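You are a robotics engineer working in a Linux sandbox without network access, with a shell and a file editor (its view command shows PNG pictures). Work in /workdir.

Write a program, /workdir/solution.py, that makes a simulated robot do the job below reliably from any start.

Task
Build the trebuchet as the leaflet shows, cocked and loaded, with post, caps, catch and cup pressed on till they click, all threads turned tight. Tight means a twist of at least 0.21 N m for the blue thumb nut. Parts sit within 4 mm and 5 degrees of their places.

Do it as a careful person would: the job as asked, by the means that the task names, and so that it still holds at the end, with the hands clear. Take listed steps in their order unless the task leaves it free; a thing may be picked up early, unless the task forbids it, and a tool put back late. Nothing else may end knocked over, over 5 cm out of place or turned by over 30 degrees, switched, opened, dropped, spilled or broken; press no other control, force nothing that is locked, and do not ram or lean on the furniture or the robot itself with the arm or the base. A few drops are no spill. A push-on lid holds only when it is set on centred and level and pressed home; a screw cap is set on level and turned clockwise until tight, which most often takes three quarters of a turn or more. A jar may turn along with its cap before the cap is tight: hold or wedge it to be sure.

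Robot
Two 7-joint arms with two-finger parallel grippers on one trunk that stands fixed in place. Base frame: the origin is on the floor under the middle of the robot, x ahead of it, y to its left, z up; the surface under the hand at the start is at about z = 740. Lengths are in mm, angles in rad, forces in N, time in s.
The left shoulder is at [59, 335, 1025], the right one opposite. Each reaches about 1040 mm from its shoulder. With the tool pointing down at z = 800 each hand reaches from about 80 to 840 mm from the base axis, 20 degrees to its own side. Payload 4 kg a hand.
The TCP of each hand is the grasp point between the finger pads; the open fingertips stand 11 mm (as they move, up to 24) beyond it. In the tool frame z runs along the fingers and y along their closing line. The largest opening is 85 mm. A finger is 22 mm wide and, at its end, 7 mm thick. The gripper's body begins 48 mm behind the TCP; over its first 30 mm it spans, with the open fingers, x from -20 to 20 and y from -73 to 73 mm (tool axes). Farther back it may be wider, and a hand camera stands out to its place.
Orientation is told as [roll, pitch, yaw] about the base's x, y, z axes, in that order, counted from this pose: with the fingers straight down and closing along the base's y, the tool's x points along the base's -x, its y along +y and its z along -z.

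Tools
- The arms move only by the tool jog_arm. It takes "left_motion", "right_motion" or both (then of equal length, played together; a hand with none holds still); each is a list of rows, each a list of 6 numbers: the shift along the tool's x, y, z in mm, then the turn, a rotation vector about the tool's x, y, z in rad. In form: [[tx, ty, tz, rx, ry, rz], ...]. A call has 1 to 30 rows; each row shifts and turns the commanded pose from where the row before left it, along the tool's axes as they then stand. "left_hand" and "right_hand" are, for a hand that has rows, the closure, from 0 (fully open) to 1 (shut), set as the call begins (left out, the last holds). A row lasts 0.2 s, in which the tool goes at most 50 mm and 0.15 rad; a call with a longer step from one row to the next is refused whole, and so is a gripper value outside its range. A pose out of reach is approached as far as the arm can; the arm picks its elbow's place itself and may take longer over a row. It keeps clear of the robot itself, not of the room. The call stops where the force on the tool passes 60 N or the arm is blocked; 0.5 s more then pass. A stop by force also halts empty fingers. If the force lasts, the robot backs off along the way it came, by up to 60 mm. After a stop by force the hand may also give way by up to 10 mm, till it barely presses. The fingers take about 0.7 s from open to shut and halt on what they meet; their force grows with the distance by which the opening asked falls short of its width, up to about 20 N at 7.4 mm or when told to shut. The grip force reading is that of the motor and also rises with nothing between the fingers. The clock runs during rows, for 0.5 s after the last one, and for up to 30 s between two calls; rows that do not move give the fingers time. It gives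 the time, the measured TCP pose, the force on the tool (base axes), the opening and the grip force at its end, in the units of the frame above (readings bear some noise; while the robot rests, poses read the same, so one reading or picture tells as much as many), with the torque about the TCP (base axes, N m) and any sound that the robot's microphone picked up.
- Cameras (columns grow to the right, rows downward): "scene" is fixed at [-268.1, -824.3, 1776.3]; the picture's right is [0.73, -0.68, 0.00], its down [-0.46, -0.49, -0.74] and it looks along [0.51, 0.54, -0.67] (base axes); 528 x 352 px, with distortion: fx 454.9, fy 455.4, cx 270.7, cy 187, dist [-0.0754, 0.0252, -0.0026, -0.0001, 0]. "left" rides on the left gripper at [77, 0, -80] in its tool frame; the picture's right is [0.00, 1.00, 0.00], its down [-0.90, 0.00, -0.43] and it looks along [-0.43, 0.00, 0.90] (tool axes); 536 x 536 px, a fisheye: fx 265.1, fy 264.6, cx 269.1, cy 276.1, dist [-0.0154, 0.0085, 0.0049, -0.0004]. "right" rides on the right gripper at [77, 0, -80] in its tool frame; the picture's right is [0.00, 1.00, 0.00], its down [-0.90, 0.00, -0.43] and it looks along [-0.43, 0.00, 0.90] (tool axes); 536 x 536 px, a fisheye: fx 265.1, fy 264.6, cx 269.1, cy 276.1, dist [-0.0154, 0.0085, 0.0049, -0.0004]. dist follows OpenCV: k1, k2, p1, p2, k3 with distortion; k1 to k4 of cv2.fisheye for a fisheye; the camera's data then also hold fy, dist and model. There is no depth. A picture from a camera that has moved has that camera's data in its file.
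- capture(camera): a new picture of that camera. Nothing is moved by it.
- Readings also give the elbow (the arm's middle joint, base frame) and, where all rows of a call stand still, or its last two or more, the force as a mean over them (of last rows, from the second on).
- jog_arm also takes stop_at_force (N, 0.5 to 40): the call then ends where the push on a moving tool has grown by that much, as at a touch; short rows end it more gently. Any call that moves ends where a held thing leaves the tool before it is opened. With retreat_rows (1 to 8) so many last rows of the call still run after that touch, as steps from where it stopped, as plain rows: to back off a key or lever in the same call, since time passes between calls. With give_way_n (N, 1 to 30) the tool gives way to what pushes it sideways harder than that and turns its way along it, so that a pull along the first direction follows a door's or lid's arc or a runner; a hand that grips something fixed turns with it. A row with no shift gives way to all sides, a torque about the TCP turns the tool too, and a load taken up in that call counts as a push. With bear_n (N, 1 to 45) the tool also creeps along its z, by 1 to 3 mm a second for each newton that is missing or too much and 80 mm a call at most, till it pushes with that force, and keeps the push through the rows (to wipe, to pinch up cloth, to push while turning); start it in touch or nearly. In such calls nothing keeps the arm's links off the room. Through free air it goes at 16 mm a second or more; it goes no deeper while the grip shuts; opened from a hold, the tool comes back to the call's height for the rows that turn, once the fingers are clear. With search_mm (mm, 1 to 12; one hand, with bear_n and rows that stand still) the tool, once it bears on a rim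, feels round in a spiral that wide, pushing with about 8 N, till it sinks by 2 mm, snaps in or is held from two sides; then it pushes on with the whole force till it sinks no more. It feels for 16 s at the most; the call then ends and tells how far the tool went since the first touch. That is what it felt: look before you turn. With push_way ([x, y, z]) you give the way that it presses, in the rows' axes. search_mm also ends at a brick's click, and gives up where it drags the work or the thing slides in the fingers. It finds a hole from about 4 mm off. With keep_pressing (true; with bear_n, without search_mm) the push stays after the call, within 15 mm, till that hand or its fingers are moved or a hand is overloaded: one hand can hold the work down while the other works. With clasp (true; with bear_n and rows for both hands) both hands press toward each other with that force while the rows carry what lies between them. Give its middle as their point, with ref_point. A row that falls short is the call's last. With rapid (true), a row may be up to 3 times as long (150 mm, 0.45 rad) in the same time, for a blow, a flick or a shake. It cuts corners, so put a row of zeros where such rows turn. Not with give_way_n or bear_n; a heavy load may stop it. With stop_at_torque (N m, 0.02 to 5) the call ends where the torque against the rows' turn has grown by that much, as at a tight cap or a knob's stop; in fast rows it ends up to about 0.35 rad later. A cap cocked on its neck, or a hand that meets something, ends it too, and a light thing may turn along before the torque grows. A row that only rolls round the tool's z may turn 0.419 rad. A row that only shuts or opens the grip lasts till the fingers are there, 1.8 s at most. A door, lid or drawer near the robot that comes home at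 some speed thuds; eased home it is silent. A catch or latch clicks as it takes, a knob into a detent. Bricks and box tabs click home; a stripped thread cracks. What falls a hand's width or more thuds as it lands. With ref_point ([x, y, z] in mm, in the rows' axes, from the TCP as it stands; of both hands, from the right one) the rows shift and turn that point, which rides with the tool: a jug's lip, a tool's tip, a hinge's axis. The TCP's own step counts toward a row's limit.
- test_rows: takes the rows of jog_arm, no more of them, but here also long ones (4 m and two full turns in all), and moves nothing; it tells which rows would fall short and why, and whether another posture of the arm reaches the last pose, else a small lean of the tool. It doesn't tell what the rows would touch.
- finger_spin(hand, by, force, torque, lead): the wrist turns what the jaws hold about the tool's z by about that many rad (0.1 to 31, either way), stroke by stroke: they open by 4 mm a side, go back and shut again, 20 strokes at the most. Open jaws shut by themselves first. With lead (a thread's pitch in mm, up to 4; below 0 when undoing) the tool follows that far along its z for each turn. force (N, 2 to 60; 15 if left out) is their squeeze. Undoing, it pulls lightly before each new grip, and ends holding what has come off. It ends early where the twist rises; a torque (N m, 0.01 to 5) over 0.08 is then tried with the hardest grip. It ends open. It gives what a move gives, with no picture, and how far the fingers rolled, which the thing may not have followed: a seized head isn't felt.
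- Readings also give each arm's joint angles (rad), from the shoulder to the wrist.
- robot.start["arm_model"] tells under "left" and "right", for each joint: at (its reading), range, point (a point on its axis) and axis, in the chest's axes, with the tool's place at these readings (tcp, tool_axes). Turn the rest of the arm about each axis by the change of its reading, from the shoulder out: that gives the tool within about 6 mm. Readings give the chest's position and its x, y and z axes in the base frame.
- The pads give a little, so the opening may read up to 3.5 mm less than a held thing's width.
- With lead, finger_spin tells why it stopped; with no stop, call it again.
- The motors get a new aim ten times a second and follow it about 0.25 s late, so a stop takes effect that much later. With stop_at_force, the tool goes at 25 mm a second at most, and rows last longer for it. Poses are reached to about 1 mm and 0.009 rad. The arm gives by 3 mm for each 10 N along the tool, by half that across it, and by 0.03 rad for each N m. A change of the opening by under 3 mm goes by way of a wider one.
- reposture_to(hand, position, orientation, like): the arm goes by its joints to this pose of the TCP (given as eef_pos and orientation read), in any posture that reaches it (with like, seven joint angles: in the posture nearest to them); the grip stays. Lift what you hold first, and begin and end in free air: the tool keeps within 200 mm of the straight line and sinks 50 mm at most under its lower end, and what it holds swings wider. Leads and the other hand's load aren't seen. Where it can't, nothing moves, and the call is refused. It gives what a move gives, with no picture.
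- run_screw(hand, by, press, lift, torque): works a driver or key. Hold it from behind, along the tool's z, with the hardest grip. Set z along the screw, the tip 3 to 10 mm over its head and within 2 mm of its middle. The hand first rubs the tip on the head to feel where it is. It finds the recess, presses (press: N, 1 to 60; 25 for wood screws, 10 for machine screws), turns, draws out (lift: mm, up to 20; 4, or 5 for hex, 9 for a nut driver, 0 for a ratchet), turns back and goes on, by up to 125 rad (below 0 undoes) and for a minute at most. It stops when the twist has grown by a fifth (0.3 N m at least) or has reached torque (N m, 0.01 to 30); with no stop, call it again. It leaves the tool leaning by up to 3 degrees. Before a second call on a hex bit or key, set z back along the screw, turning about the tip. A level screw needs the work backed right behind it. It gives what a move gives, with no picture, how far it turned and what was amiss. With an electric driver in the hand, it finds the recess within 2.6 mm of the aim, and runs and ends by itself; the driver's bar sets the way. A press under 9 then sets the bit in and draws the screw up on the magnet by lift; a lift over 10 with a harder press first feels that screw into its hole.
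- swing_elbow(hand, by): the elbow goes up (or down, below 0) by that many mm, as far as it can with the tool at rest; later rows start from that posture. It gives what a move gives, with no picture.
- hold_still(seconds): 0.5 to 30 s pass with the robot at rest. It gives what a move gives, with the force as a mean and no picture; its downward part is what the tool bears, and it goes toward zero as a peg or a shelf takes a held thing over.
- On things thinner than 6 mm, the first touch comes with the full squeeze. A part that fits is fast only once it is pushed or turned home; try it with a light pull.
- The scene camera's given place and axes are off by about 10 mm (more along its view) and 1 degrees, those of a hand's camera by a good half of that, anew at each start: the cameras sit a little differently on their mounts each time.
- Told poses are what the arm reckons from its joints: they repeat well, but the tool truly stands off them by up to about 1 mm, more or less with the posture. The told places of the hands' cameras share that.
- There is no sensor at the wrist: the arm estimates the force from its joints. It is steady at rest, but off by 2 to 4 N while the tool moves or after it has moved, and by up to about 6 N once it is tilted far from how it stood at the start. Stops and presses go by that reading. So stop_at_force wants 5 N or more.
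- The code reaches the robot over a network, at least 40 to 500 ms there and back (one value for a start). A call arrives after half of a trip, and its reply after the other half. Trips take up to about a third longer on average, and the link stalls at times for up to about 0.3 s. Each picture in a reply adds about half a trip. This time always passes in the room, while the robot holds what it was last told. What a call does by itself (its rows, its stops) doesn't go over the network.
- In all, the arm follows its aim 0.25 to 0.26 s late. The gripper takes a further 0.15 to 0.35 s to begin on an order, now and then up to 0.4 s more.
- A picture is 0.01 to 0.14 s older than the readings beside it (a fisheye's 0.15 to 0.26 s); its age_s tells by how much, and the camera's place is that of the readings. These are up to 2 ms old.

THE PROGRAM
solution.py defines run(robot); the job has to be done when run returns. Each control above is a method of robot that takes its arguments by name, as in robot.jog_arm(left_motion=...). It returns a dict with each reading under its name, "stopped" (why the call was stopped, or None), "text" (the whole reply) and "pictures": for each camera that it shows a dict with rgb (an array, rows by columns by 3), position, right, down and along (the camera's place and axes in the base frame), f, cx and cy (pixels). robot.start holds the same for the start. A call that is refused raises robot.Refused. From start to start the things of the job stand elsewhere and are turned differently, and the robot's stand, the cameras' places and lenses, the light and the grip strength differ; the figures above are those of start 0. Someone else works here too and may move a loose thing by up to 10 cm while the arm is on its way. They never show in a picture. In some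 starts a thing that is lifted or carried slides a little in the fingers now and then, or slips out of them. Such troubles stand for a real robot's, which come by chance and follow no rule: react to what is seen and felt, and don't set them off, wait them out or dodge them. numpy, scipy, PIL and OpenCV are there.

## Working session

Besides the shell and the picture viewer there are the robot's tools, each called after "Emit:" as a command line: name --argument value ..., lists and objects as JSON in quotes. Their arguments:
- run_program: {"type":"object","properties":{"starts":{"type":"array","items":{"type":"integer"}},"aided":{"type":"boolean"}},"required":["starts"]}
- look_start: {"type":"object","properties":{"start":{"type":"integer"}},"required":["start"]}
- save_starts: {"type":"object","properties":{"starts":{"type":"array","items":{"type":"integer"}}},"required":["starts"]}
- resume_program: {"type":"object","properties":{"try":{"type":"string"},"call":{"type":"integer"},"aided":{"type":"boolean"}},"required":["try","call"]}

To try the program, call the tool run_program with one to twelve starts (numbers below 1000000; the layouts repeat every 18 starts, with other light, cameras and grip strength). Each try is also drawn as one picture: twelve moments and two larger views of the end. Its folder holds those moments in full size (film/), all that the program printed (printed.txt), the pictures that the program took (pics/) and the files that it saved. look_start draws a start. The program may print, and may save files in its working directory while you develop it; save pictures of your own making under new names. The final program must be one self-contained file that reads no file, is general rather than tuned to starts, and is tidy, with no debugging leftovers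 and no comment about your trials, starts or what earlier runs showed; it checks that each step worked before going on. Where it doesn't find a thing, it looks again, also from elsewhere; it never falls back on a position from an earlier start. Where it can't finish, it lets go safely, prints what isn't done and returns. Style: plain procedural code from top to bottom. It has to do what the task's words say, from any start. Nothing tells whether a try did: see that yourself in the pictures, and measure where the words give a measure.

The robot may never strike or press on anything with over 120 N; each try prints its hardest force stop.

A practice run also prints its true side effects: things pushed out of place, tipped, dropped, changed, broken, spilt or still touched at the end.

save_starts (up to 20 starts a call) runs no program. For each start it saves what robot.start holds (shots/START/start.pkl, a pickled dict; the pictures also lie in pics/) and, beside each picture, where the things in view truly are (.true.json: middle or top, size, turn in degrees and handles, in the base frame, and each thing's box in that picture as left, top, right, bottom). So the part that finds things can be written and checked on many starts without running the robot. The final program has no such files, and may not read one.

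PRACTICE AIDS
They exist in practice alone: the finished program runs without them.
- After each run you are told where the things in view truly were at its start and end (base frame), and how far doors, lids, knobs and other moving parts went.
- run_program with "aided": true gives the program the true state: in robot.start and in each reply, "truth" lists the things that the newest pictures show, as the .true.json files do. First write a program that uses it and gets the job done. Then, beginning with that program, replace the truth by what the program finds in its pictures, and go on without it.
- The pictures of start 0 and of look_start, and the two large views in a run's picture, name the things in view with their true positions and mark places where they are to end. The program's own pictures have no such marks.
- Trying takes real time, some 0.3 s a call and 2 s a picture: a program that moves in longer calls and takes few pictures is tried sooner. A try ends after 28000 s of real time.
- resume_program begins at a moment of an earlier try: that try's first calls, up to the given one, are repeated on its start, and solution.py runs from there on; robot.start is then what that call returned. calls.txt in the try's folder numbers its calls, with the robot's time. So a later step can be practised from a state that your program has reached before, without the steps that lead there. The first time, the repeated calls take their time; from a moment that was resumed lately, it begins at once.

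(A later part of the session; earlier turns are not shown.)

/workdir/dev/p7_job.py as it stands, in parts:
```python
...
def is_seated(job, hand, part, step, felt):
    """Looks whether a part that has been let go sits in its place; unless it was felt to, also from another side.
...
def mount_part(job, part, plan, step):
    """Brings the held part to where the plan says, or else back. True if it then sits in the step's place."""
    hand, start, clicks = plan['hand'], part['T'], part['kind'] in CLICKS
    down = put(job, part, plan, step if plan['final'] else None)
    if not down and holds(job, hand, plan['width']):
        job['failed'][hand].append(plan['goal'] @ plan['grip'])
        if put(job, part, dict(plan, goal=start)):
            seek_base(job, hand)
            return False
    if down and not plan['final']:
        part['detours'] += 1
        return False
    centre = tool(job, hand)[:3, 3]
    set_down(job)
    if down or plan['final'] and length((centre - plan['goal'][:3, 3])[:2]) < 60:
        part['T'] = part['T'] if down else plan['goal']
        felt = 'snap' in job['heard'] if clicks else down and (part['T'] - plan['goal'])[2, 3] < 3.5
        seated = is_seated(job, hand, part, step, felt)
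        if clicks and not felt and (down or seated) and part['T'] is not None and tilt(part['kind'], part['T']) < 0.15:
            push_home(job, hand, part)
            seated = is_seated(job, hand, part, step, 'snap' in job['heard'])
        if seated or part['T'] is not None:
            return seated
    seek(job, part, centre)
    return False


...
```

```bash
cd /workdir; cat dev/p5_move.py dev/p6_plan.py; cat dev/hooks.py dev/drop.py
```

```text
# ---------------------------------------------------------------- reach and room
SIDE = dict(left=1, right=-1)
UP = np.array([0, 0, 1.0])
MARGINS = (0, 2, 4, 8, 12, 18)
CORNER = np.array([100.0, -900.0])
AT_EASE = [-0.4, 0.1, 0, 1.8, 0, 1.3, 2.8]


def posture(hand, T):
    """For tool poses: the wrist's distance from the shoulder, its bearing, how far it bends and how far it is wound."""
    z, s = T[..., :3, 2], SIDE[hand]
    arm = T[..., :3, 3] - 309.5 * z - (59, 335 * s, 1025)
    far, way = length(arm), unit(arm)
    along = ((421 ** 2 - 314 ** 2 + far ** 2) / (2 * far))[..., None]
    forearm = unit(arm - way * along - unit(UP - way * way[..., 2:]) * np.sqrt(np.maximum(421 ** 2 - along ** 2, 0)))
    hinge = np.cross(forearm, z) + 0.5 * unit(np.cross(UP, way))
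    winding = s * np.arctan2(-(hinge * T[..., :3, 0]).sum(-1), (hinge * T[..., :3, 1]).sum(-1))
    bend = np.arccos(np.clip((forearm * z).sum(-1), -1, 1))
    return far, np.arctan2(arm[..., 1], arm[..., 0]), bend, (winding + 0.4) % (2 * np.pi) - 0.4


def strain(hand, T):
    """A cost for tool poses near the arm's limits; infinite beyond them."""
    far, _, bend, winding = posture(hand, T)
    able = (far < 718) & (far > 243) & (bend < 1.92) & (winding > 0.05) & (winding < 5.4)
    return np.where(able, np.maximum(far - 690, 0) / 40 + np.maximum(np.abs(winding - 2.7) - 2.2, 0), np.inf)


def upright(p, yaw, lean=(0, 0, 0)):
    return frame(turn(lean) @ rz(yaw) @ DOWN, p)


def lean_and_yaw(hand, T):
    """A tool pose's lean as a rotation vector, and its yaw, counted on as the wrist winds."""
    lean = unit(np.cross(-UP, T[:3, 2])) * np.arccos(np.clip(-T[2, 2], -1, 1))
    level = turn(-lean) @ T[:3, :3] @ DOWN
    _, bearing, _, winding = posture(hand, T)
    near = bearing + SIDE[hand] * winding
    return lean, near + wrap(np.arctan2(level[1, 0], level[0, 0]) - near)


def nearer_hand(p):
    return 'left' if p[1] > 0 else 'right'


def in_reach(hand, p, yaw):
    """A tool pose at p that leans outward just enough to be reached."""
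    axis = unit(np.cross(np.array(p) - (59, 335 * SIDE[hand], 0), UP))
    for lean in np.arange(0, 0.8, 0.05):
        T = upright(p, yaw, lean * axis)
        if posture(hand, T)[0] < 700:
            break
    return T


def hand_solids(opening):
    return finger_solids(opening) + [slab(12, 20, -121, -85, -44), slab(18, 14, -116, -85, 80),
                                     slab(23, 48, -172, -140, 57), drum(39, -180, -104), drum(50, -350, -180)]


@cache
def hand_cloud(closed, opened):
    """Points on the hand with its fingers between two openings. The last column tells the sparse ones."""
    pads = [s for w in (closed + 3, opened) for i, s in enumerate(finger_solids(w)[:10]) if i % 5 < 2]
    pads += [box((-11, s * (closed / 2 + 1.5), tip_reach(closed) - 1), (11, s * (opened / 2 + 7.5), tip_reach(closed)))
             for s in (-1, 1)]
    rest = [s for i, s in enumerate(hand_solids(opened)) if i >= 10 or i % 5 >= 2]
    fine, sparse = solid_points(pads, 5.0), solid_points(rest[:-1], 9.0)
    sparse = np.vstack([sparse[depth_in(sparse + (0, 0, 3), rest) < 0], solid_points(rest[-1:], 25.0)])
    return np.vstack([np.c_[fine, np.zeros(len(fine))], np.c_[sparse, np.ones(len(sparse))]])


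def terrain(job, without=None):
    """Maps of the height of all known things, in cells of 2 mm, widened by each of the margins in turn.

    What stands to the left and right of the work area is not known, so it counts as tall."""
    heights, sides = np.zeros((550, 900), np.float32), []
    for t in others_than(job, None):
        pts = apply(t['T'], SHAPES[t['kind']]['skin'])
        sides += [pts[:, 1].min(), pts[:, 1].max()]
        if t is not without:
            np.maximum.at(heights, cells_at(pts), (pts[:, 2] - TABLE).astype(np.float32))
    if len(sides) > 20:
        y = CORNER[1] + 2 * np.arange(900)
        heights[175:, (y < min(sides) - 125) | (y > max(sides) + 125)] = 200
    maps = [cv2.dilate(heights, cv2.getStructuringElement(cv2.MORPH_ELLIPSE, (r + 1, r + 1))) for r in MARGINS]
    return np.array([TABLE + 0.9 + m + 0.15 * r * (m > 0) for m, r in zip(maps, MARGINS)])


def cells_at(pts):
    i, j = ((pts[:, :2] - CORNER) / 2 + 0.5).astype(int).T
    return np.clip(i, 0, 549), np.clip(j, 0, 899)


def headroom(land, cloud, T):
    """For each margin, how far the cloud could sink from the tool pose T; below 0 it would collide."""
    pts = apply(T, cloud[:, :3])
    level = np.minimum(np.arange(len(MARGINS))[:, None] + cloud[:, 3].astype(int), len(MARGINS) - 1)
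    return (pts[:, 2] - 3 * cloud[:, 3] - land[(level,) + cells_at(pts)]).min(1)


# ---------------------------------------------------------------- moving
def command(job, name, **args):
    job['reply'] = getattr(job['robot'], name)(**args)
    job['heard'] += str(job['reply'].get('heard') or '')
    return job['reply']


def tool(job, hand):
    reply = job['reply']
    return frame(Rotation.from_euler('xyz', reply[hand + '_orientation']).as_matrix() @ DOWN, reply[hand + '_eef_pos'])


def opening(job, hand):
    return job['reply'][hand + '_opening']


def play(job, hand, poses, **options):
    """Sends the tool through these poses, one to a row. False if it was stopped."""
    for first in range(0, len(poses), 30):
        chunk = [job['aim'][hand]] + list(poses[first:first + 30])
        steps = [inv(A) @ B for A, B in zip(chunk[:-1], chunk[1:])]
        rows = [np.r_[S[:3, 3], rotvec(S[:3, :3])].tolist() for S in steps]
        stopped = command(job, 'jog_arm', **{hand + '_motion': rows}, **options)['stopped']
        job['aim'][hand] = tool(job, hand) if stopped or 'bear_n' in options else chunk[-1]
        if stopped:
            return False
    return True


def between(hand, A, B):
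    """The straight way from A to B as a function of the share gone, and its length and turn."""
    (lean0, yaw0), (lean1, yaw1) = lean_and_yaw(hand, A), lean_and_yaw(hand, B)

    def way(t):
        return upright(A[:3, 3] + t * (B[:3, 3] - A[:3, 3]), yaw0 + t * (yaw1 - yaw0), lean0 + t * (lean1 - lean0))

    return way, length(B[:3, 3] - A[:3, 3]), abs(yaw1 - yaw0) + length(lean1 - lean0)


def straight(hand, A, B, step):
    way, far, turned = between(hand, A, B)
    count = int(max(far / step, turned / 0.12)) + 1
    return [way((i + 1) / count) for i in range(count)]


def move(job, hand, T, step, **options):
    return play(job, hand, straight(hand, job['aim'][hand], T, step), **options)


def rise(job, hand, by, step=25.0):
    return move(job, hand, shift(z=by) @ job['aim'][hand], step)


def set_opening(job, hand, width):
    return play(job, hand, [job['aim'][hand]], **{hand + '_hand': float(np.clip(1 - width / 85.2, 0, 1))})


def travel(job, hand, T, above=0.0, part=None, width=None):
    """Takes the tool over all known things to T, or as near above T as it stays that far clear of them.

    A held part is carried low, so that it does not fall far. Empty fingers go to the width on the way."""
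    slack = inv(job['aim'][hand]) @ tool(job, hand)
    if length(slack[:3, 3]) > 2 or length(rotvec(slack[:3, :3])) > 0.015:
        job['aim'][hand] = tool(job, hand)
    A, now, land = job['aim'][hand], opening(job, hand), terrain(job, part)
    cloud = hand_cloud(*sorted([round(now), round(width or now)]))
    if part:
        skin = SHAPES[part['kind']]['skin']
        skin = apply(inv(part['grip']), skin[::len(skin) // 700 + 1])
        cloud = np.vstack([cloud, np.c_[skin, np.zeros(len(skin))]])
    T = shift(z=max(0, above - headroom(land, cloud, T)[2])) @ T
    way, far, turned = between(hand, A, T)
    t = np.linspace(0, 1, int(max(far / 6, turned / 0.05)) + 2)
    z = np.array([P[2, 3] - headroom(land, cloud, P)[-1] for P in map(way, t)]) + (26 if part else 35)
    z = np.maximum(z, np.interp(t, (0, 1), (A[2, 3], T[2, 3])) if not part else min(A[2, 3], T[2, 3]))
    z[0], z[-1] = max(z[0], A[2, 3]), max(z[-1], T[2, 3])
    z = np.minimum(np.maximum.accumulate(z), np.maximum.accumulate(z[::-1])[::-1])
    apart = np.abs(t[:, None] - t) * (length((T - A)[:2, 3]) + 100 * turned)
    z = (z - 1.5 * np.maximum(apart - 10, 0)).max(1)
    step = 24.0 if part else 42.0
    rows = np.r_[0, np.cumsum(np.maximum(np.hypot(length((T - A)[:2, 3]) * t[1], np.diff(z)) / step, turned * t[1] / 0.12))]
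    poses = [way(s) for s in np.interp(np.linspace(0, rows[-1], int(rows[-1]) + 2), rows, t)]
    for P, height in zip(poses, np.interp(np.linspace(0, rows[-1], len(poses)), rows, z)):
        P[2, 3] = height
    if poses[0][2, 3] > A[2, 3] + 1:
        poses = straight(hand, A, poses[0], step / 2) + poses
    if poses[-1][2, 3] > T[2, 3] + 1:
        poses += poses[-1:] + straight(hand, poses[-1], T, step / 2)
    if width is not None and abs(width - now) > 3:
        clear = next(i for i, P in enumerate(poses) if P[2, 3] >= z[0] - 1.01) + 1
        return (play(job, hand, poses[:clear] if clear > 1 else [])
                and play(job, hand, poses[clear - 1:], **{hand + '_hand': float(np.clip(1 - width / 85.2, 0, 1))}))
    return play(job, hand, poses)


def park(job, hand):
    """Takes a hand up and aside. An arm that is twisted, and so would soon meet a joint's limit, is righted there."""
    place, yaw = [330, 450 * SIDE[hand], 1060], 0.7 * SIDE[hand]
    if length(tool(job, hand)[:3, 3] - place) > 20:
        travel(job, hand, upright(place, yaw), width=85)
    twisted = np.abs(np.subtract(job['reply'][hand + '_joint angles'], AT_EASE)) > (1.7, 0.45, 1.9, 1, 1, 1, 1.2)
    if twisted.any() and length(tool(job, hand)[:3, 3] - place) < 100:
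        with suppress(job['robot'].Refused):
            command(job, 'reposture_to', hand=hand, position=place, orientation=[0, 0, yaw], like=AT_EASE)
        job['aim'][hand] = tool(job, hand)


def take_turn(job, hand):
    park(job, 'left' if hand == 'right' else 'right')


def look(job, hand):
    """A picture from the hand's camera, once the arm is at rest."""
    command(job, 'hold_still', seconds=0.5)
    picture = job['robot'].capture(camera=hand)['pictures'][hand]
    return dict(make_view(picture, tool(job, hand), opening(job, hand), job['mount'][hand]), table=job['table'].get(hand))


# ---------------------------------------------------------------- choosing a grip
# For each kind, where the pads may take it: the closing direction, a point between the pads, and the width there.
X, Y, Z = np.eye(3)
PINCHES = dict(
    block=[(X, (0, 0, 15), 30), (Y, (0, 0, 15), 50)],
    tower=[(X, (0, 0, 139), 27.8), (Z, (0, 0, 14.5), 29)],
    tie=[(Y, (x, 0, 4.6), 14) for x in (0, -24, 24)] + [(Z, (0, 0, 4.6), 9.2)],
    post=[(X, (0, 0, 127), 16), (Y, (0, 0, 143), 31), (Y, (0, 0, 100), 16), (X, (0, 0, 65), 16), (Y, (0, 0, 55), 16)],
    arm=[(Y, (-20, 0, 4.6), 16.2), (-Y, (-20, 0, 4.6), 16.2)],
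    catch=[(X, (0, 0, 22), 5.6), (X, (0, 0, 7.4), 22.6), (Y, (0, 0, 7.4), 37.5)],
    cap=[(Y, (0, 0, 7.4), 14.5), (X, (0, 0, 7.4), 34.5), (Z, (0, 0, 7.4), 14.8)],
    disc=[(Y, (0, 0, 4.5), 39.5)],
    nut=[(Y, (0, 0, 7), 29.5)],
    cup=[(Y, (0, 0, 20), 48.6)],
    ball=[(Y, (0, 0, 26), 51.5)])
CROWDING = (np.inf, 15, 1.6, 0.6, 0.2, 0.05, 0)
TO_TAKE, TO_LEAVE = 12, 8
# Far from the shoulder the fingers may come in a little askew; the part then rolls into line as they shut.
ASKEW = np.array([0, -0.09, 0.09, -0.18, 0.18])
ROLLS = np.array([shift(z=15) @ frame(rx(a)) @ shift(z=-15) for a in ASKEW])


@cache
def grips(kind):
    """Tool poses in a thing's axes that hold it, their widths, and a cost that grows as the pads touch less of it."""
    found, seen = [], []
    for y, point, width in PINCHES[kind]:
        for angle in np.arange(24) * np.pi / 12:
            z = turn(y * angle) @ (X if y[2] else -Z)
            axes = frame(np.c_[np.cross(y, z), y, z], point)
            if any(np.abs(ALIKE[kind] @ axes - other).max((1, 2)).min() < 0.2 for other in seen):
                continue
            seen.append(axes)
            skin = apply(inv(axes), SHAPES[kind]['skin'])
            face = skin[np.abs(skin[:, 1] - width / 2) < 1.2]
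            for across in (0, -6, 6):
                for past in (14, 11, 8, 5.5, 4, 2.7, 1.3, 0, -1.5, -3):
                    touch = past - face[(np.abs(face[:, 0] - across) < 11) & (np.abs(face[:, 2] - past + 19) < 18.5), 2]
                    if len(touch) > 12 and (past > 5 or kind != 'ball'):
                        cost = 0.03 * (abs(across) + abs(point[0])) - 1.2 * np.log(len(touch)) - 0.05 * past + 5 / touch.mean()
                        T = axes @ shift(across, 0, past - tip_reach(width))
                        end_on = kind == 'post' and length((T @ MOUNT)[:2, 3]) < 40
                        found.append((T, width, cost + 1.5 * end_on))
    poses, widths, costs = map(np.array, zip(*found))
    return poses, widths, costs - costs.min()


@cache
def hand_fits(kind, number):
    poses, widths, _ = grips(kind)
    skin = apply(inv(poses[number]), SHAPES[kind]['skin'][::3])
    return depth_in(skin[skin[:, 2] < 30], hand_solids(widths[number] + 1)).max(initial=-1) < 0


def awkwardness(job, hand, poses):
    """A cost for tool poses that lean, strain the arm, or are like one that went wrong before."""
    lean, costs = np.arccos(np.clip(-poses[..., 2, 2], -1, 1)), np.full(poses.shape[:-2], np.inf)
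    tips = poses[..., 2, 3] - 11 * np.abs(poses[..., 2, 0]) + 11 * poses[..., 2, 2]
    able = (lean < 0.87) & (tips > TABLE) & (poses[..., 1, 3] * SIDE[hand] > -260)
    poses = poses[able]
    costs[able] = np.maximum(strain(hand, poses), strain(hand, shift(z=70) @ poses)) + 2 * lean[able] ** 2
    for T in job['failed'][hand]:
        costs[able] += 1.5 * (np.abs((poses - T)[:, :3] * (80, 80, 80, 1)).max((1, 2)) < 30)
    return costs


def roomiest(land, cloud, poses, costs, limit):
    """The cost and number of the cheapest tool pose, counting how near the hand comes to other things."""
    best = (limit, None)
    for i in np.argsort(costs):
        if costs[i] >= best[0]:
            break
        clear = np.sum(headroom(land, cloud, poses[i]) >= 0)
        if poses[i][2, 2] > -0.99 and clear > 1:
            clear = min(clear, np.sum(headroom(land, cloud, poses[i] @ shift(z=-30)) >= 0))
        if costs[i] + CROWDING[clear] < best[0]:
            best = (costs[i] + CROWDING[clear], i)
    return best


def transfer(job, land, part, start, aims, limit):
    """The cheapest way, under the limit, for one hand to take a thing at the start and leave it at one of the aims.

    An aim is a pose and the cost of going on from there; the first is the final one. A small part that has tumbled can
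    be held only by a corner of the pads, so it had better be stood upright before it is fitted."""
    kind = part['kind']
    poses, widths, costs = grips(kind)
    costs = costs * (1 + part['slips'])
    starts, goals = start @ ALIKE[kind], np.vstack([T @ ALIKE[kind] for T, _ in aims])
    tolls, best = np.repeat([toll for _, toll in aims], len(starts)), dict(cost=limit, hand=None)
    tolls[:len(starts)] = 9 * (tilt(kind, start) > 0.7 and SHAPES[kind]['radius'] < 60)
    rolls = ROLLS[:1] if len(starts) > 20 else ROLLS
    takes = ((starts @ poses[:, None])[:, :, None] @ rolls).reshape(len(poses), -1, 4, 4)
    for hand in SIDE:
        take_costs = awkwardness(job, hand, takes) + np.tile(14 * np.abs(ASKEW[:len(rolls)]), len(starts))
        least = costs + take_costs.min(1)
        able = least < best['cost']
        leave_costs = np.full((len(poses), len(goals)), np.inf)
        leave_costs[able] = awkwardness(job, hand, goals @ poses[able, None]) + tolls
        least += leave_costs.min(1)
        for k in np.argsort(least):
            if least[k] >= best['cost']:
                break
            w, spare = widths[k], best['cost'] - costs[k]
            take, i = roomiest(land, hand_cloud(w, w + TO_TAKE), takes[k], take_costs[k], spare - leave_costs[k].min())
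            if i is None or not hand_fits(kind, k):
                continue
            leave, j = roomiest(land, hand_cloud(w, w + TO_LEAVE), goals @ poses[k], leave_costs[k], spare - take)
            if j is not None:
                best = dict(cost=costs[k] + take + leave, hand=hand, width=w, grip=poses[k], goal=goals[j],
                            final=j < len(starts), start=starts[i // len(rolls)], reach=poses[k] @ rolls[i % len(rolls)])
    return best


def free_spots(job, land, part, goal):
    """A few clear places on the table among the parts, handy for both hands."""
    spots = grid(np.arange(300, 700, 12.0), np.arange(-400, 400, 12.0), [TABLE]).reshape(-1, 3)
    spots = spots[[cv2.pointPolygonTest(job['hull'], (x, y), False) > 0 for x, y, _ in spots]]
    room = 2 * cv2.distanceTransform((land[0] < TABLE + 2).astype(np.uint8), cv2.DIST_L2, 3)[cells_at(spots)]
    tall = 2 * cv2.distanceTransform((land[0] < TABLE + 70).astype(np.uint8), cv2.DIST_L2, 3)[cells_at(spots)]
    far = np.max([length(spots + 340 * UP - (59, 335 * s, 1025)) for s in SIDE.values()], 0)
    cost = (np.maximum(far - 660, 0) + 4 * np.maximum(SHAPES[part['kind']]['radius'] + 35 - room, 0)
            + np.maximum(110 - tall, 0) + 0.1 * length(spots - (part['T'] + goal)[:3, 3] / 2))
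    chosen = []
    for _ in range(3):
        chosen.append(spots[cost.argmin()])
        cost[length(spots - chosen[-1]) < 70] = np.inf
    return chosen


def tilt(kind, T):
    return np.arccos(np.clip((T @ ALIKE[kind])[:, 2, 2].max(), -1, 1))


def plan_for(job, part, goal):
    """The next move for a part: straight to its goal, or first to a free spot where it can be taken better.

    A part that has tumbled may have to be set down there more than once, a quarter turn nearer to upright each time."""
    kind, land, aims = part['kind'], terrain(job, part), [(goal, 0)]
    best = transfer(job, land, part, part['T'], aims, 60)
    if best['cost'] < 3:
        return best
    skin, spots, toll = SHAPES[kind]['skin'][::7], free_spots(job, land, part, goal), 2.5 + 0.5 * part['detours']
    for R in [np.eye(3)] + LOOKS[kind][1]:
        rest, stands = lying(kind, R), []
        if tilt(kind, rest) > tilt(kind, part['T']) + 0.3:
            continue
        for yaw in np.arange(8) * np.pi / 4:
            if all(turn_between(kind, frame(rz(yaw)) @ rest, T) > 0.1 for T in stands):
                stands.append(frame(rz(yaw)) @ rest)
        stands = [shift(*spot) @ T for spot in spots for T in stands]
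        onward = [(T, transfer(job, land, part, T, aims, best['cost'] - toll)) for T in stands
                  if land[(3,) + cells_at(apply(T, skin))].max() < TABLE + 2]
        aims = aims + [(T, plan['cost'] + toll) for T, plan in onward if plan['hand']]
        best = min(best, transfer(job, land, part, part['T'], aims, best['cost']), key=lambda plan: plan['cost'])
    return best




# ---- development hooks
import pickle, time, traceback, sys, copy
np.set_printoptions(precision=1, suppress=True, linewidth=200)
_N = dict(look=0, call=0, truth=[], job=None, t0=time.time())
_LOG = open('log.txt', 'w')
_KIND = {'ballast block': ('block', 15), 'tower frame': ('tower', 80), 'cross tie': ('tie', 4.5), 'throwing arm': ('arm', 27), 'counterweight disc': ('disc', 4.5), 'contest ball': ('ball', 26), 'bearing cap': ('cap', 7.4), 'catch post': ('post', 77.3), 'arm catch': ('catch', 14.3), 'blue thumb nut': ('nut', 7), 'throwing cup': ('cup', 14), 'trebuchet base': ('base', 19.4)}
def _p(T): return 'None' if T is None else f"{T[:3, 3]} y{np.degrees(np.arctan2(T[1, 0], T[0, 0])):.0f} t{np.degrees(np.arccos(np.clip(abs(T[2, 2]), -1, 1))):.1f}"
def _log(*a):
    j = _N['job']; print(f"[{j['reply']['clock']:.0f}s c{_N['call']} v{_N['look']}]", *a, file=_LOG); _LOG.flush()
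def _err(kind, T):
    if T is None: return ''
    c = apply(T, SHAPES[kind]['middle']); tr = [t for t in _N['truth'] if _KIND.get(t['name'], ('',))[0] == kind]
    if not tr: return ''
    t = min(tr, key=lambda t: length(t['centre'] - c)); return f"err{c - t['centre']}" + (f" tilt{t['tilt']}" if t['tilt'] else '')
def _state(job):
    return dict(things=[{k: v for k, v in t.items()} for t in job['things']], built=[next(i for i, t in enumerate(job['things']) if t is b) for b in job['built']],
                **{k: job.get(k) for k in ('mount', 'table', 'hull', 'failed', 'aim')})
def _wrap(name):
    def deco(f):
        g = globals()[name]; globals()[name] = lambda *a, **k: f(g, *a, **k)
    return deco
@_wrap('command')
def _(g, job, name, **args):
    _N['job'] = job; r = g(job, name, **args); _N['call'] += 1
    s = r['stopped'] or ''
    if r.get('heard') or s and 'changed by as much' not in s or name in ('finger_spin', 'reposture_to') or 'fell short' in r['text'] or 'search_mm' in args:
        x = [l for l in r['text'].split('\n') if l and not l.startswith(('left_', 'right_', 'chest', 'clock', 'left joints', 'right joints'))]
        _log('   >', name, {k: v for k, v in args.items() if 'motion' not in k and k != 'push_way'}, ' | '.join(x)[:260])
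    return r
def look(job, hand):
    command(job, 'hold_still', seconds=0.5); r = job['robot'].capture(camera=hand); _N['call'] += 1; _N['look'] += 1; _N['truth'] = r.get('truth', [])
    pickle.dump(dict(pic=r['pictures'][hand], hand=hand, truth=_N['truth'], state=_state(job), call=_N['call'], r={k: v for k, v in job['reply'].items() if k not in ('pictures', 'truth', 'text')}), open(f"v{_N['look']:03d}.pkl", 'wb'))
    for t in _N['truth']:
        seen = _N.setdefault('seen', {}).setdefault(t['name'], []); c = np.array(t['centre'])
        if not any(length(c - s) < 4 for s in seen):
            if seen and not job.get('busy') == t['name'] and c[2] < 900 and length(c - tool(job, hand)[:3, 3]) > 110 and not any(length(c - middle(b)) < 20 for b in job['built']): _log('TRUTH', t['name'], c, t['yaw'], t['tilt'])
            seen.append(c)
    view = make_view(r['pictures'][hand], tool(job, hand), opening(job, hand), job['mount'][hand]); view['table'] = job['table'].get(hand)
    return view
@_wrap('learn_mount')
def _(g, job, hand, views, seeds, least):
    q = g(job, hand, views, seeds, least); m = job['mount'][hand]
    _log('cal', hand, len(views), round(q, 2), 'REVIEW' * (not q), m[:3, 3] - MOUNT[:3, 3], np.degrees(rotvec(m[:3, :3] @ MOUNT[:3, :3].T)), _p(first(job, 'base')['T']))
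    return q
@_wrap('judge')
def _(g, job, thing, views, seeds, sigma):
    _N['job'] = job; T, q = g(job, thing, views, seeds, sigma); _log('  judge', thing['kind'], len(views), len(seeds), f'q{q:.2f}', _p(T), _err(thing['kind'], T) if len(views) < 4 else ''); return T, q
@_wrap('take')
def _(g, job, part, plan):
    P = plan['start'] @ plan['reach']; job['busy'] = {v[0]: k for k, v in _KIND.items()}[part['kind']]
    _log('TAKE', part['kind'], plan['hand'], f"cost{plan['cost']:.1f} w{plan['width']} tips{apply(plan['grip'], (0, 0, tip_reach(plan['width'])))}", _p(P), '' if plan['final'] else 'RELAY ' + _p(plan['goal']))
    ok = g(job, part, plan); _log('  taken' if ok else '  NOT TAKEN', opening(job, plan['hand']), (inv(plan['grip']) @ part['grip'])[:3, 3] if ok else ''); return ok
@_wrap('see_in_hand')
def _(g, job, part, view):
    was = part['grip']; n = g(job, part, view)
    if n is None: _log('  inhand NOFIT'); return n
    s = fit([view], SHAPES[part['kind']], part['T'], (.01, .01, .01, 1e-4, 1e-4, 1e-4), solids_of(others_than(job, part)), (1.5,))[1]
    _log('  inhand', f's{s:.2f}', apply(inv(n), was[:3, 3]), np.degrees(rotvec(inv(n)[:3, :3] @ was[:3, :3])), _err(part['kind'], part['T'])); return n
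@_wrap('seat_in_view')
def _(g, job, view, step):
    T = g(job, view, step); d = (inv(first(job, 'base')['T'] @ step[1]) @ T)[:3, 3]
    if length(d) > 1.5: _log('  seat', d)
    return T
@_wrap('base_in_view')
def _(g, job, view, T=None):
    B = first(job, 'base')['T']; ok = g(job, view, T); d = (first(job, 'base')['T'] - B)[:2, 3]
    if not ok or length(d) > 1.5: _log('  base', d if ok else 'NOFIT', _err('base', first(job, 'base')['T']))
    return ok
@_wrap('aimed')
def _(g, job, hand, T):
    _N['want'] = T; return g(job, hand, T)
@_wrap('move')
def _(g, job, hand, T, step, **o):
    ok = g(job, hand, T, step, **o); W = _N.get('want', T)
    if 'stop_at_force' in o: _log('  down', 'free' if ok else 'TOUCH', (tool(job, hand) - W)[:3, 3], f'r{np.degrees(length(rotvec(tool(job, hand)[:3, :3] @ W[:3, :3].T))):.1f} F', np.array(job['reply'][hand + '_force']))
    return ok
@_wrap('press')
def _(g, job, hand, force, **o):
    A = tool(job, hand); g(job, hand, force, **o); _log('  press', force, o, (tool(job, hand) - A)[:3, 3], 'F', np.array(job['reply'][hand + '_force']))
for _name in ('put', 'is_seated', 'tighten', 'seek', 'back_off', 'seek_base', 'push_home'):
    @_wrap(_name)
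    def _(g, *a, _name=_name):
        r = g(*a)
        if _name != 'search_table' and (r is not True and r is not np.True_ or _name != 'put'): _log(_name.upper(), r)
        return r
@_wrap('run')
def _(g, robot):
    for h in robot.start.get('pictures', {}).keys() & SIDE.keys(): pickle.dump(dict(pic=robot.start['pictures'][h], hand=h, truth=robot.start.get('truth'), r={k: v for k, v in robot.start.items() if k not in ('pictures', 'truth', 'text')}), open(h[0] + 's.pkl', 'wb'))
    for t in robot.start.get('truth') or []: _N.setdefault('seen', {}).setdefault(t['name'], []).append(np.array(t['centre']))
    try: g(robot)
    except Exception: print(traceback.format_exc()[-300:]); _log(traceback.format_exc())
    _log('real built', len(_N['job']['built']))
    print('real', round(time.time() - _N['t0']), 'cpu', round(time.process_time()), 'sim', _N['job']['reply']['clock'], 'looks', _N['look'])

# ---- practice only: lose parts on purpose
_P = dict(block=0.3, tower=0.17, tie=0.35, post=0.25, arm=0.2, catch=0.4, cap=0.45, disc=0.2, nut=0.4, cup=0.45, ball=0.35)
class _Late(Exception): pass
@_wrap('build')
def _(g, job, step):
    rng = _N.setdefault('rng', np.random.default_rng(int(abs(sum(job['robot'].start['left_eef_pos'])) * 10) + 1))
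    i = [k for k, s in enumerate(STEPS) if s is step][0]; t0 = _N['t'] = job['reply']['clock']
    _N['armed'] = rng.random() < _P[step[0]] and (rng.uniform(0.2, 0.45) if rng.random() < 0.7 else rng.uniform(0.45, 0.85))
    dropped = _N['armed']
    try: ok = not (_N.get('nodisc') and step[0] in ('disc', 'nut') or _N.get('nocup')) and g(job, step)
    except _Late: ok = False
    took = job['reply']['clock'] - t0; _N['t'] = None
    if dropped or not ok: _log('DROPTEST', step[0], 'dropped' if dropped else '', 'ok' if ok else 'FAILED', round(took)); print('DROPTEST', step[0], 'dropped' if dropped else '', 'ok' if ok else 'FAILED', round(took))
    if not ok and step[0] not in ('tower', 'post', 'arm', 'catch'):
        set_down(job); _N['nodisc'] = _N.get('nodisc') or step[0] == 'disc'; _N['nocup'] = step[0] == 'cup'
        if len(job['built']) == i:
            loose = [t for t in unbuilt(job) if t['kind'] == step[0]]; bad = _N.get('last')
            if any(t is bad for t in loose): bad['kind'] = 'ring'; bad['T'] = None if bad['T'] is None else frame(p=middle(bad))
            job['built'].append(dict(kind=step[0], T=first(job, 'base')['T'] @ step[1])); job['things'].append(job['built'][-1])
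        return True
    return ok
@_wrap('command')
def _(g, job, name, **args):
    if _N.get('t') and job['reply']['clock'] - _N['t'] > 520: _N['t'] = None; raise _Late()
    return g(job, name, **args)
@_wrap('travel')
def _(g, job, hand, T, above=0.0, part=None, width=None):
    if part: _N['last'] = part; _N['drop'], _N['armed'] = _N.get('armed'), None
    return g(job, hand, T, above, part, width)
@_wrap('play')
def _(g, job, hand, poses, **o):
    f, _N['drop'] = _N.get('drop'), None
    if not f: return g(job, hand, poses, **o)
    k = max(1, int(f * len(poses))); w = opening(job, hand)
    if not g(job, hand, poses[:k]): return False
    _log('DROP', round(f, 2), tool(job, hand)[:3, 3])
    g(job, hand, poses[k:k + 3], **{hand + '_hand': float(1 - (w + 5) / 85.2)}); set_opening(job, hand, 0); job['aim'][hand] = tool(job, hand)
    return False
```

```bash
cd /workdir; python3 - <<'E'
p='dev/p7_job.py'; s=open(p).read()
a="seated = is_seated(job, hand, part, step, 'snap' in job['heard'])"
assert s.count(a)==1
s=s.replace(a,"seated = is_seated(job, hand, part, step, seated or 'snap' in job['heard'])")
open(p,'w').write(s)
p='dev/drop.py'; s=open(p).read()
s=s.replace("_P = dict(block=0.3, tower=0.17, tie=0.35, post=0.25, arm=0.2, catch=0.4, cap=0.45, disc=0.2, nut=0.4, cup=0.45, ball=0.35)",
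"_P = dict(block=0.1, tower=0.1, tie=0.2, post=0.5, arm=0.2, catch=0.3, cap=0.2, disc=0.15, nut=0.4, cup=0.6, ball=0.2)")
open(p,'w').write(s)
E
cp -r dev dev_033; tools/mk.sh hooks drop; cat tools/pr.sh tools/odd.sh; df -h /workdir | tail -1; du -sh runs
```

```text
1777 solution.py
#!/bin/bash
# pr.sh [run dir pattern] : compact print
d=$(ls -d /workdir/runs/*${1}* | tail -1); sed 's/  */ /g; s/\[ /[/g; s/ \]/]/g; s/-0\. /0 /g; s/\. / /g; s/\.\]/]/g' $(ls $d/log.txt 2>/dev/null || echo $d/printed.txt) | cut -c1-${2:-170}
#!/bin/bash
# odd.sh pattern : only the unusual lines of runs
for d in /workdir/runs/*${1}*; do echo "== $(basename $d)"; sed 's/  */ /g; s/\[ /[/g; s/ \]/]/g; s/-0\. /0 /g; s/\. / /g; s/\.\]/]/g' $(ls $d/log.txt 2>/dev/null || echo $d/printed.txt) | python3 -c "
import sys, re
L = sys.stdin.read().split('\n'); kind = ''
for l in L:
    m = re.search(r'TAKE (\w+)', l)
    if m: kind = m.group(1)
    odd = re.search(r'TRUTH|RELAY|NOT TAKEN|PUT|SEEK|BACK_OFF|PUSH_HOME|SET_DOWN|False|NOFIT|Trace|Error|File|search_mm|pop|thud|left the|short|block(ed)\b|Not done|real |crack|reposture|Warn|REVIEW|DROP', l)
    m = re.search(r'judge \w+ (\d+) \d+ q([\d.]+)', l)
    if m and (float(m.group(2)) < 0.45 and not re.search('rest|ring|leaflet|base|arm 10|rack', l) or m.group(1) == '2' and 'base' not in l): odd = True
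    m = re.search(r'inhand s([\d.]+) \[(.*?)\] \[(.*?)\]', l)
    if m and (float(m.group(1)) < 0.5 or max(abs(float(x)) for x in (m.group(2) + ' ' + m.group(3)).split()) > 2.4): odd = True
    m = re.search(r'down \w+ \[(.*?)\]', l)
    if m and max(abs(float(x)) for x in m.group(1).split()) > 3: odd = True
    m = re.search(r'cost([\d.]+)', l)
    if m and float(m.group(1)) > 6: odd = True
    if odd: print((l if kind in l else l + ' <' + kind)[:${2:-150}])
"; done
/dev/vda        252G  8.5G   73G  11% /
7.0G	runs
```

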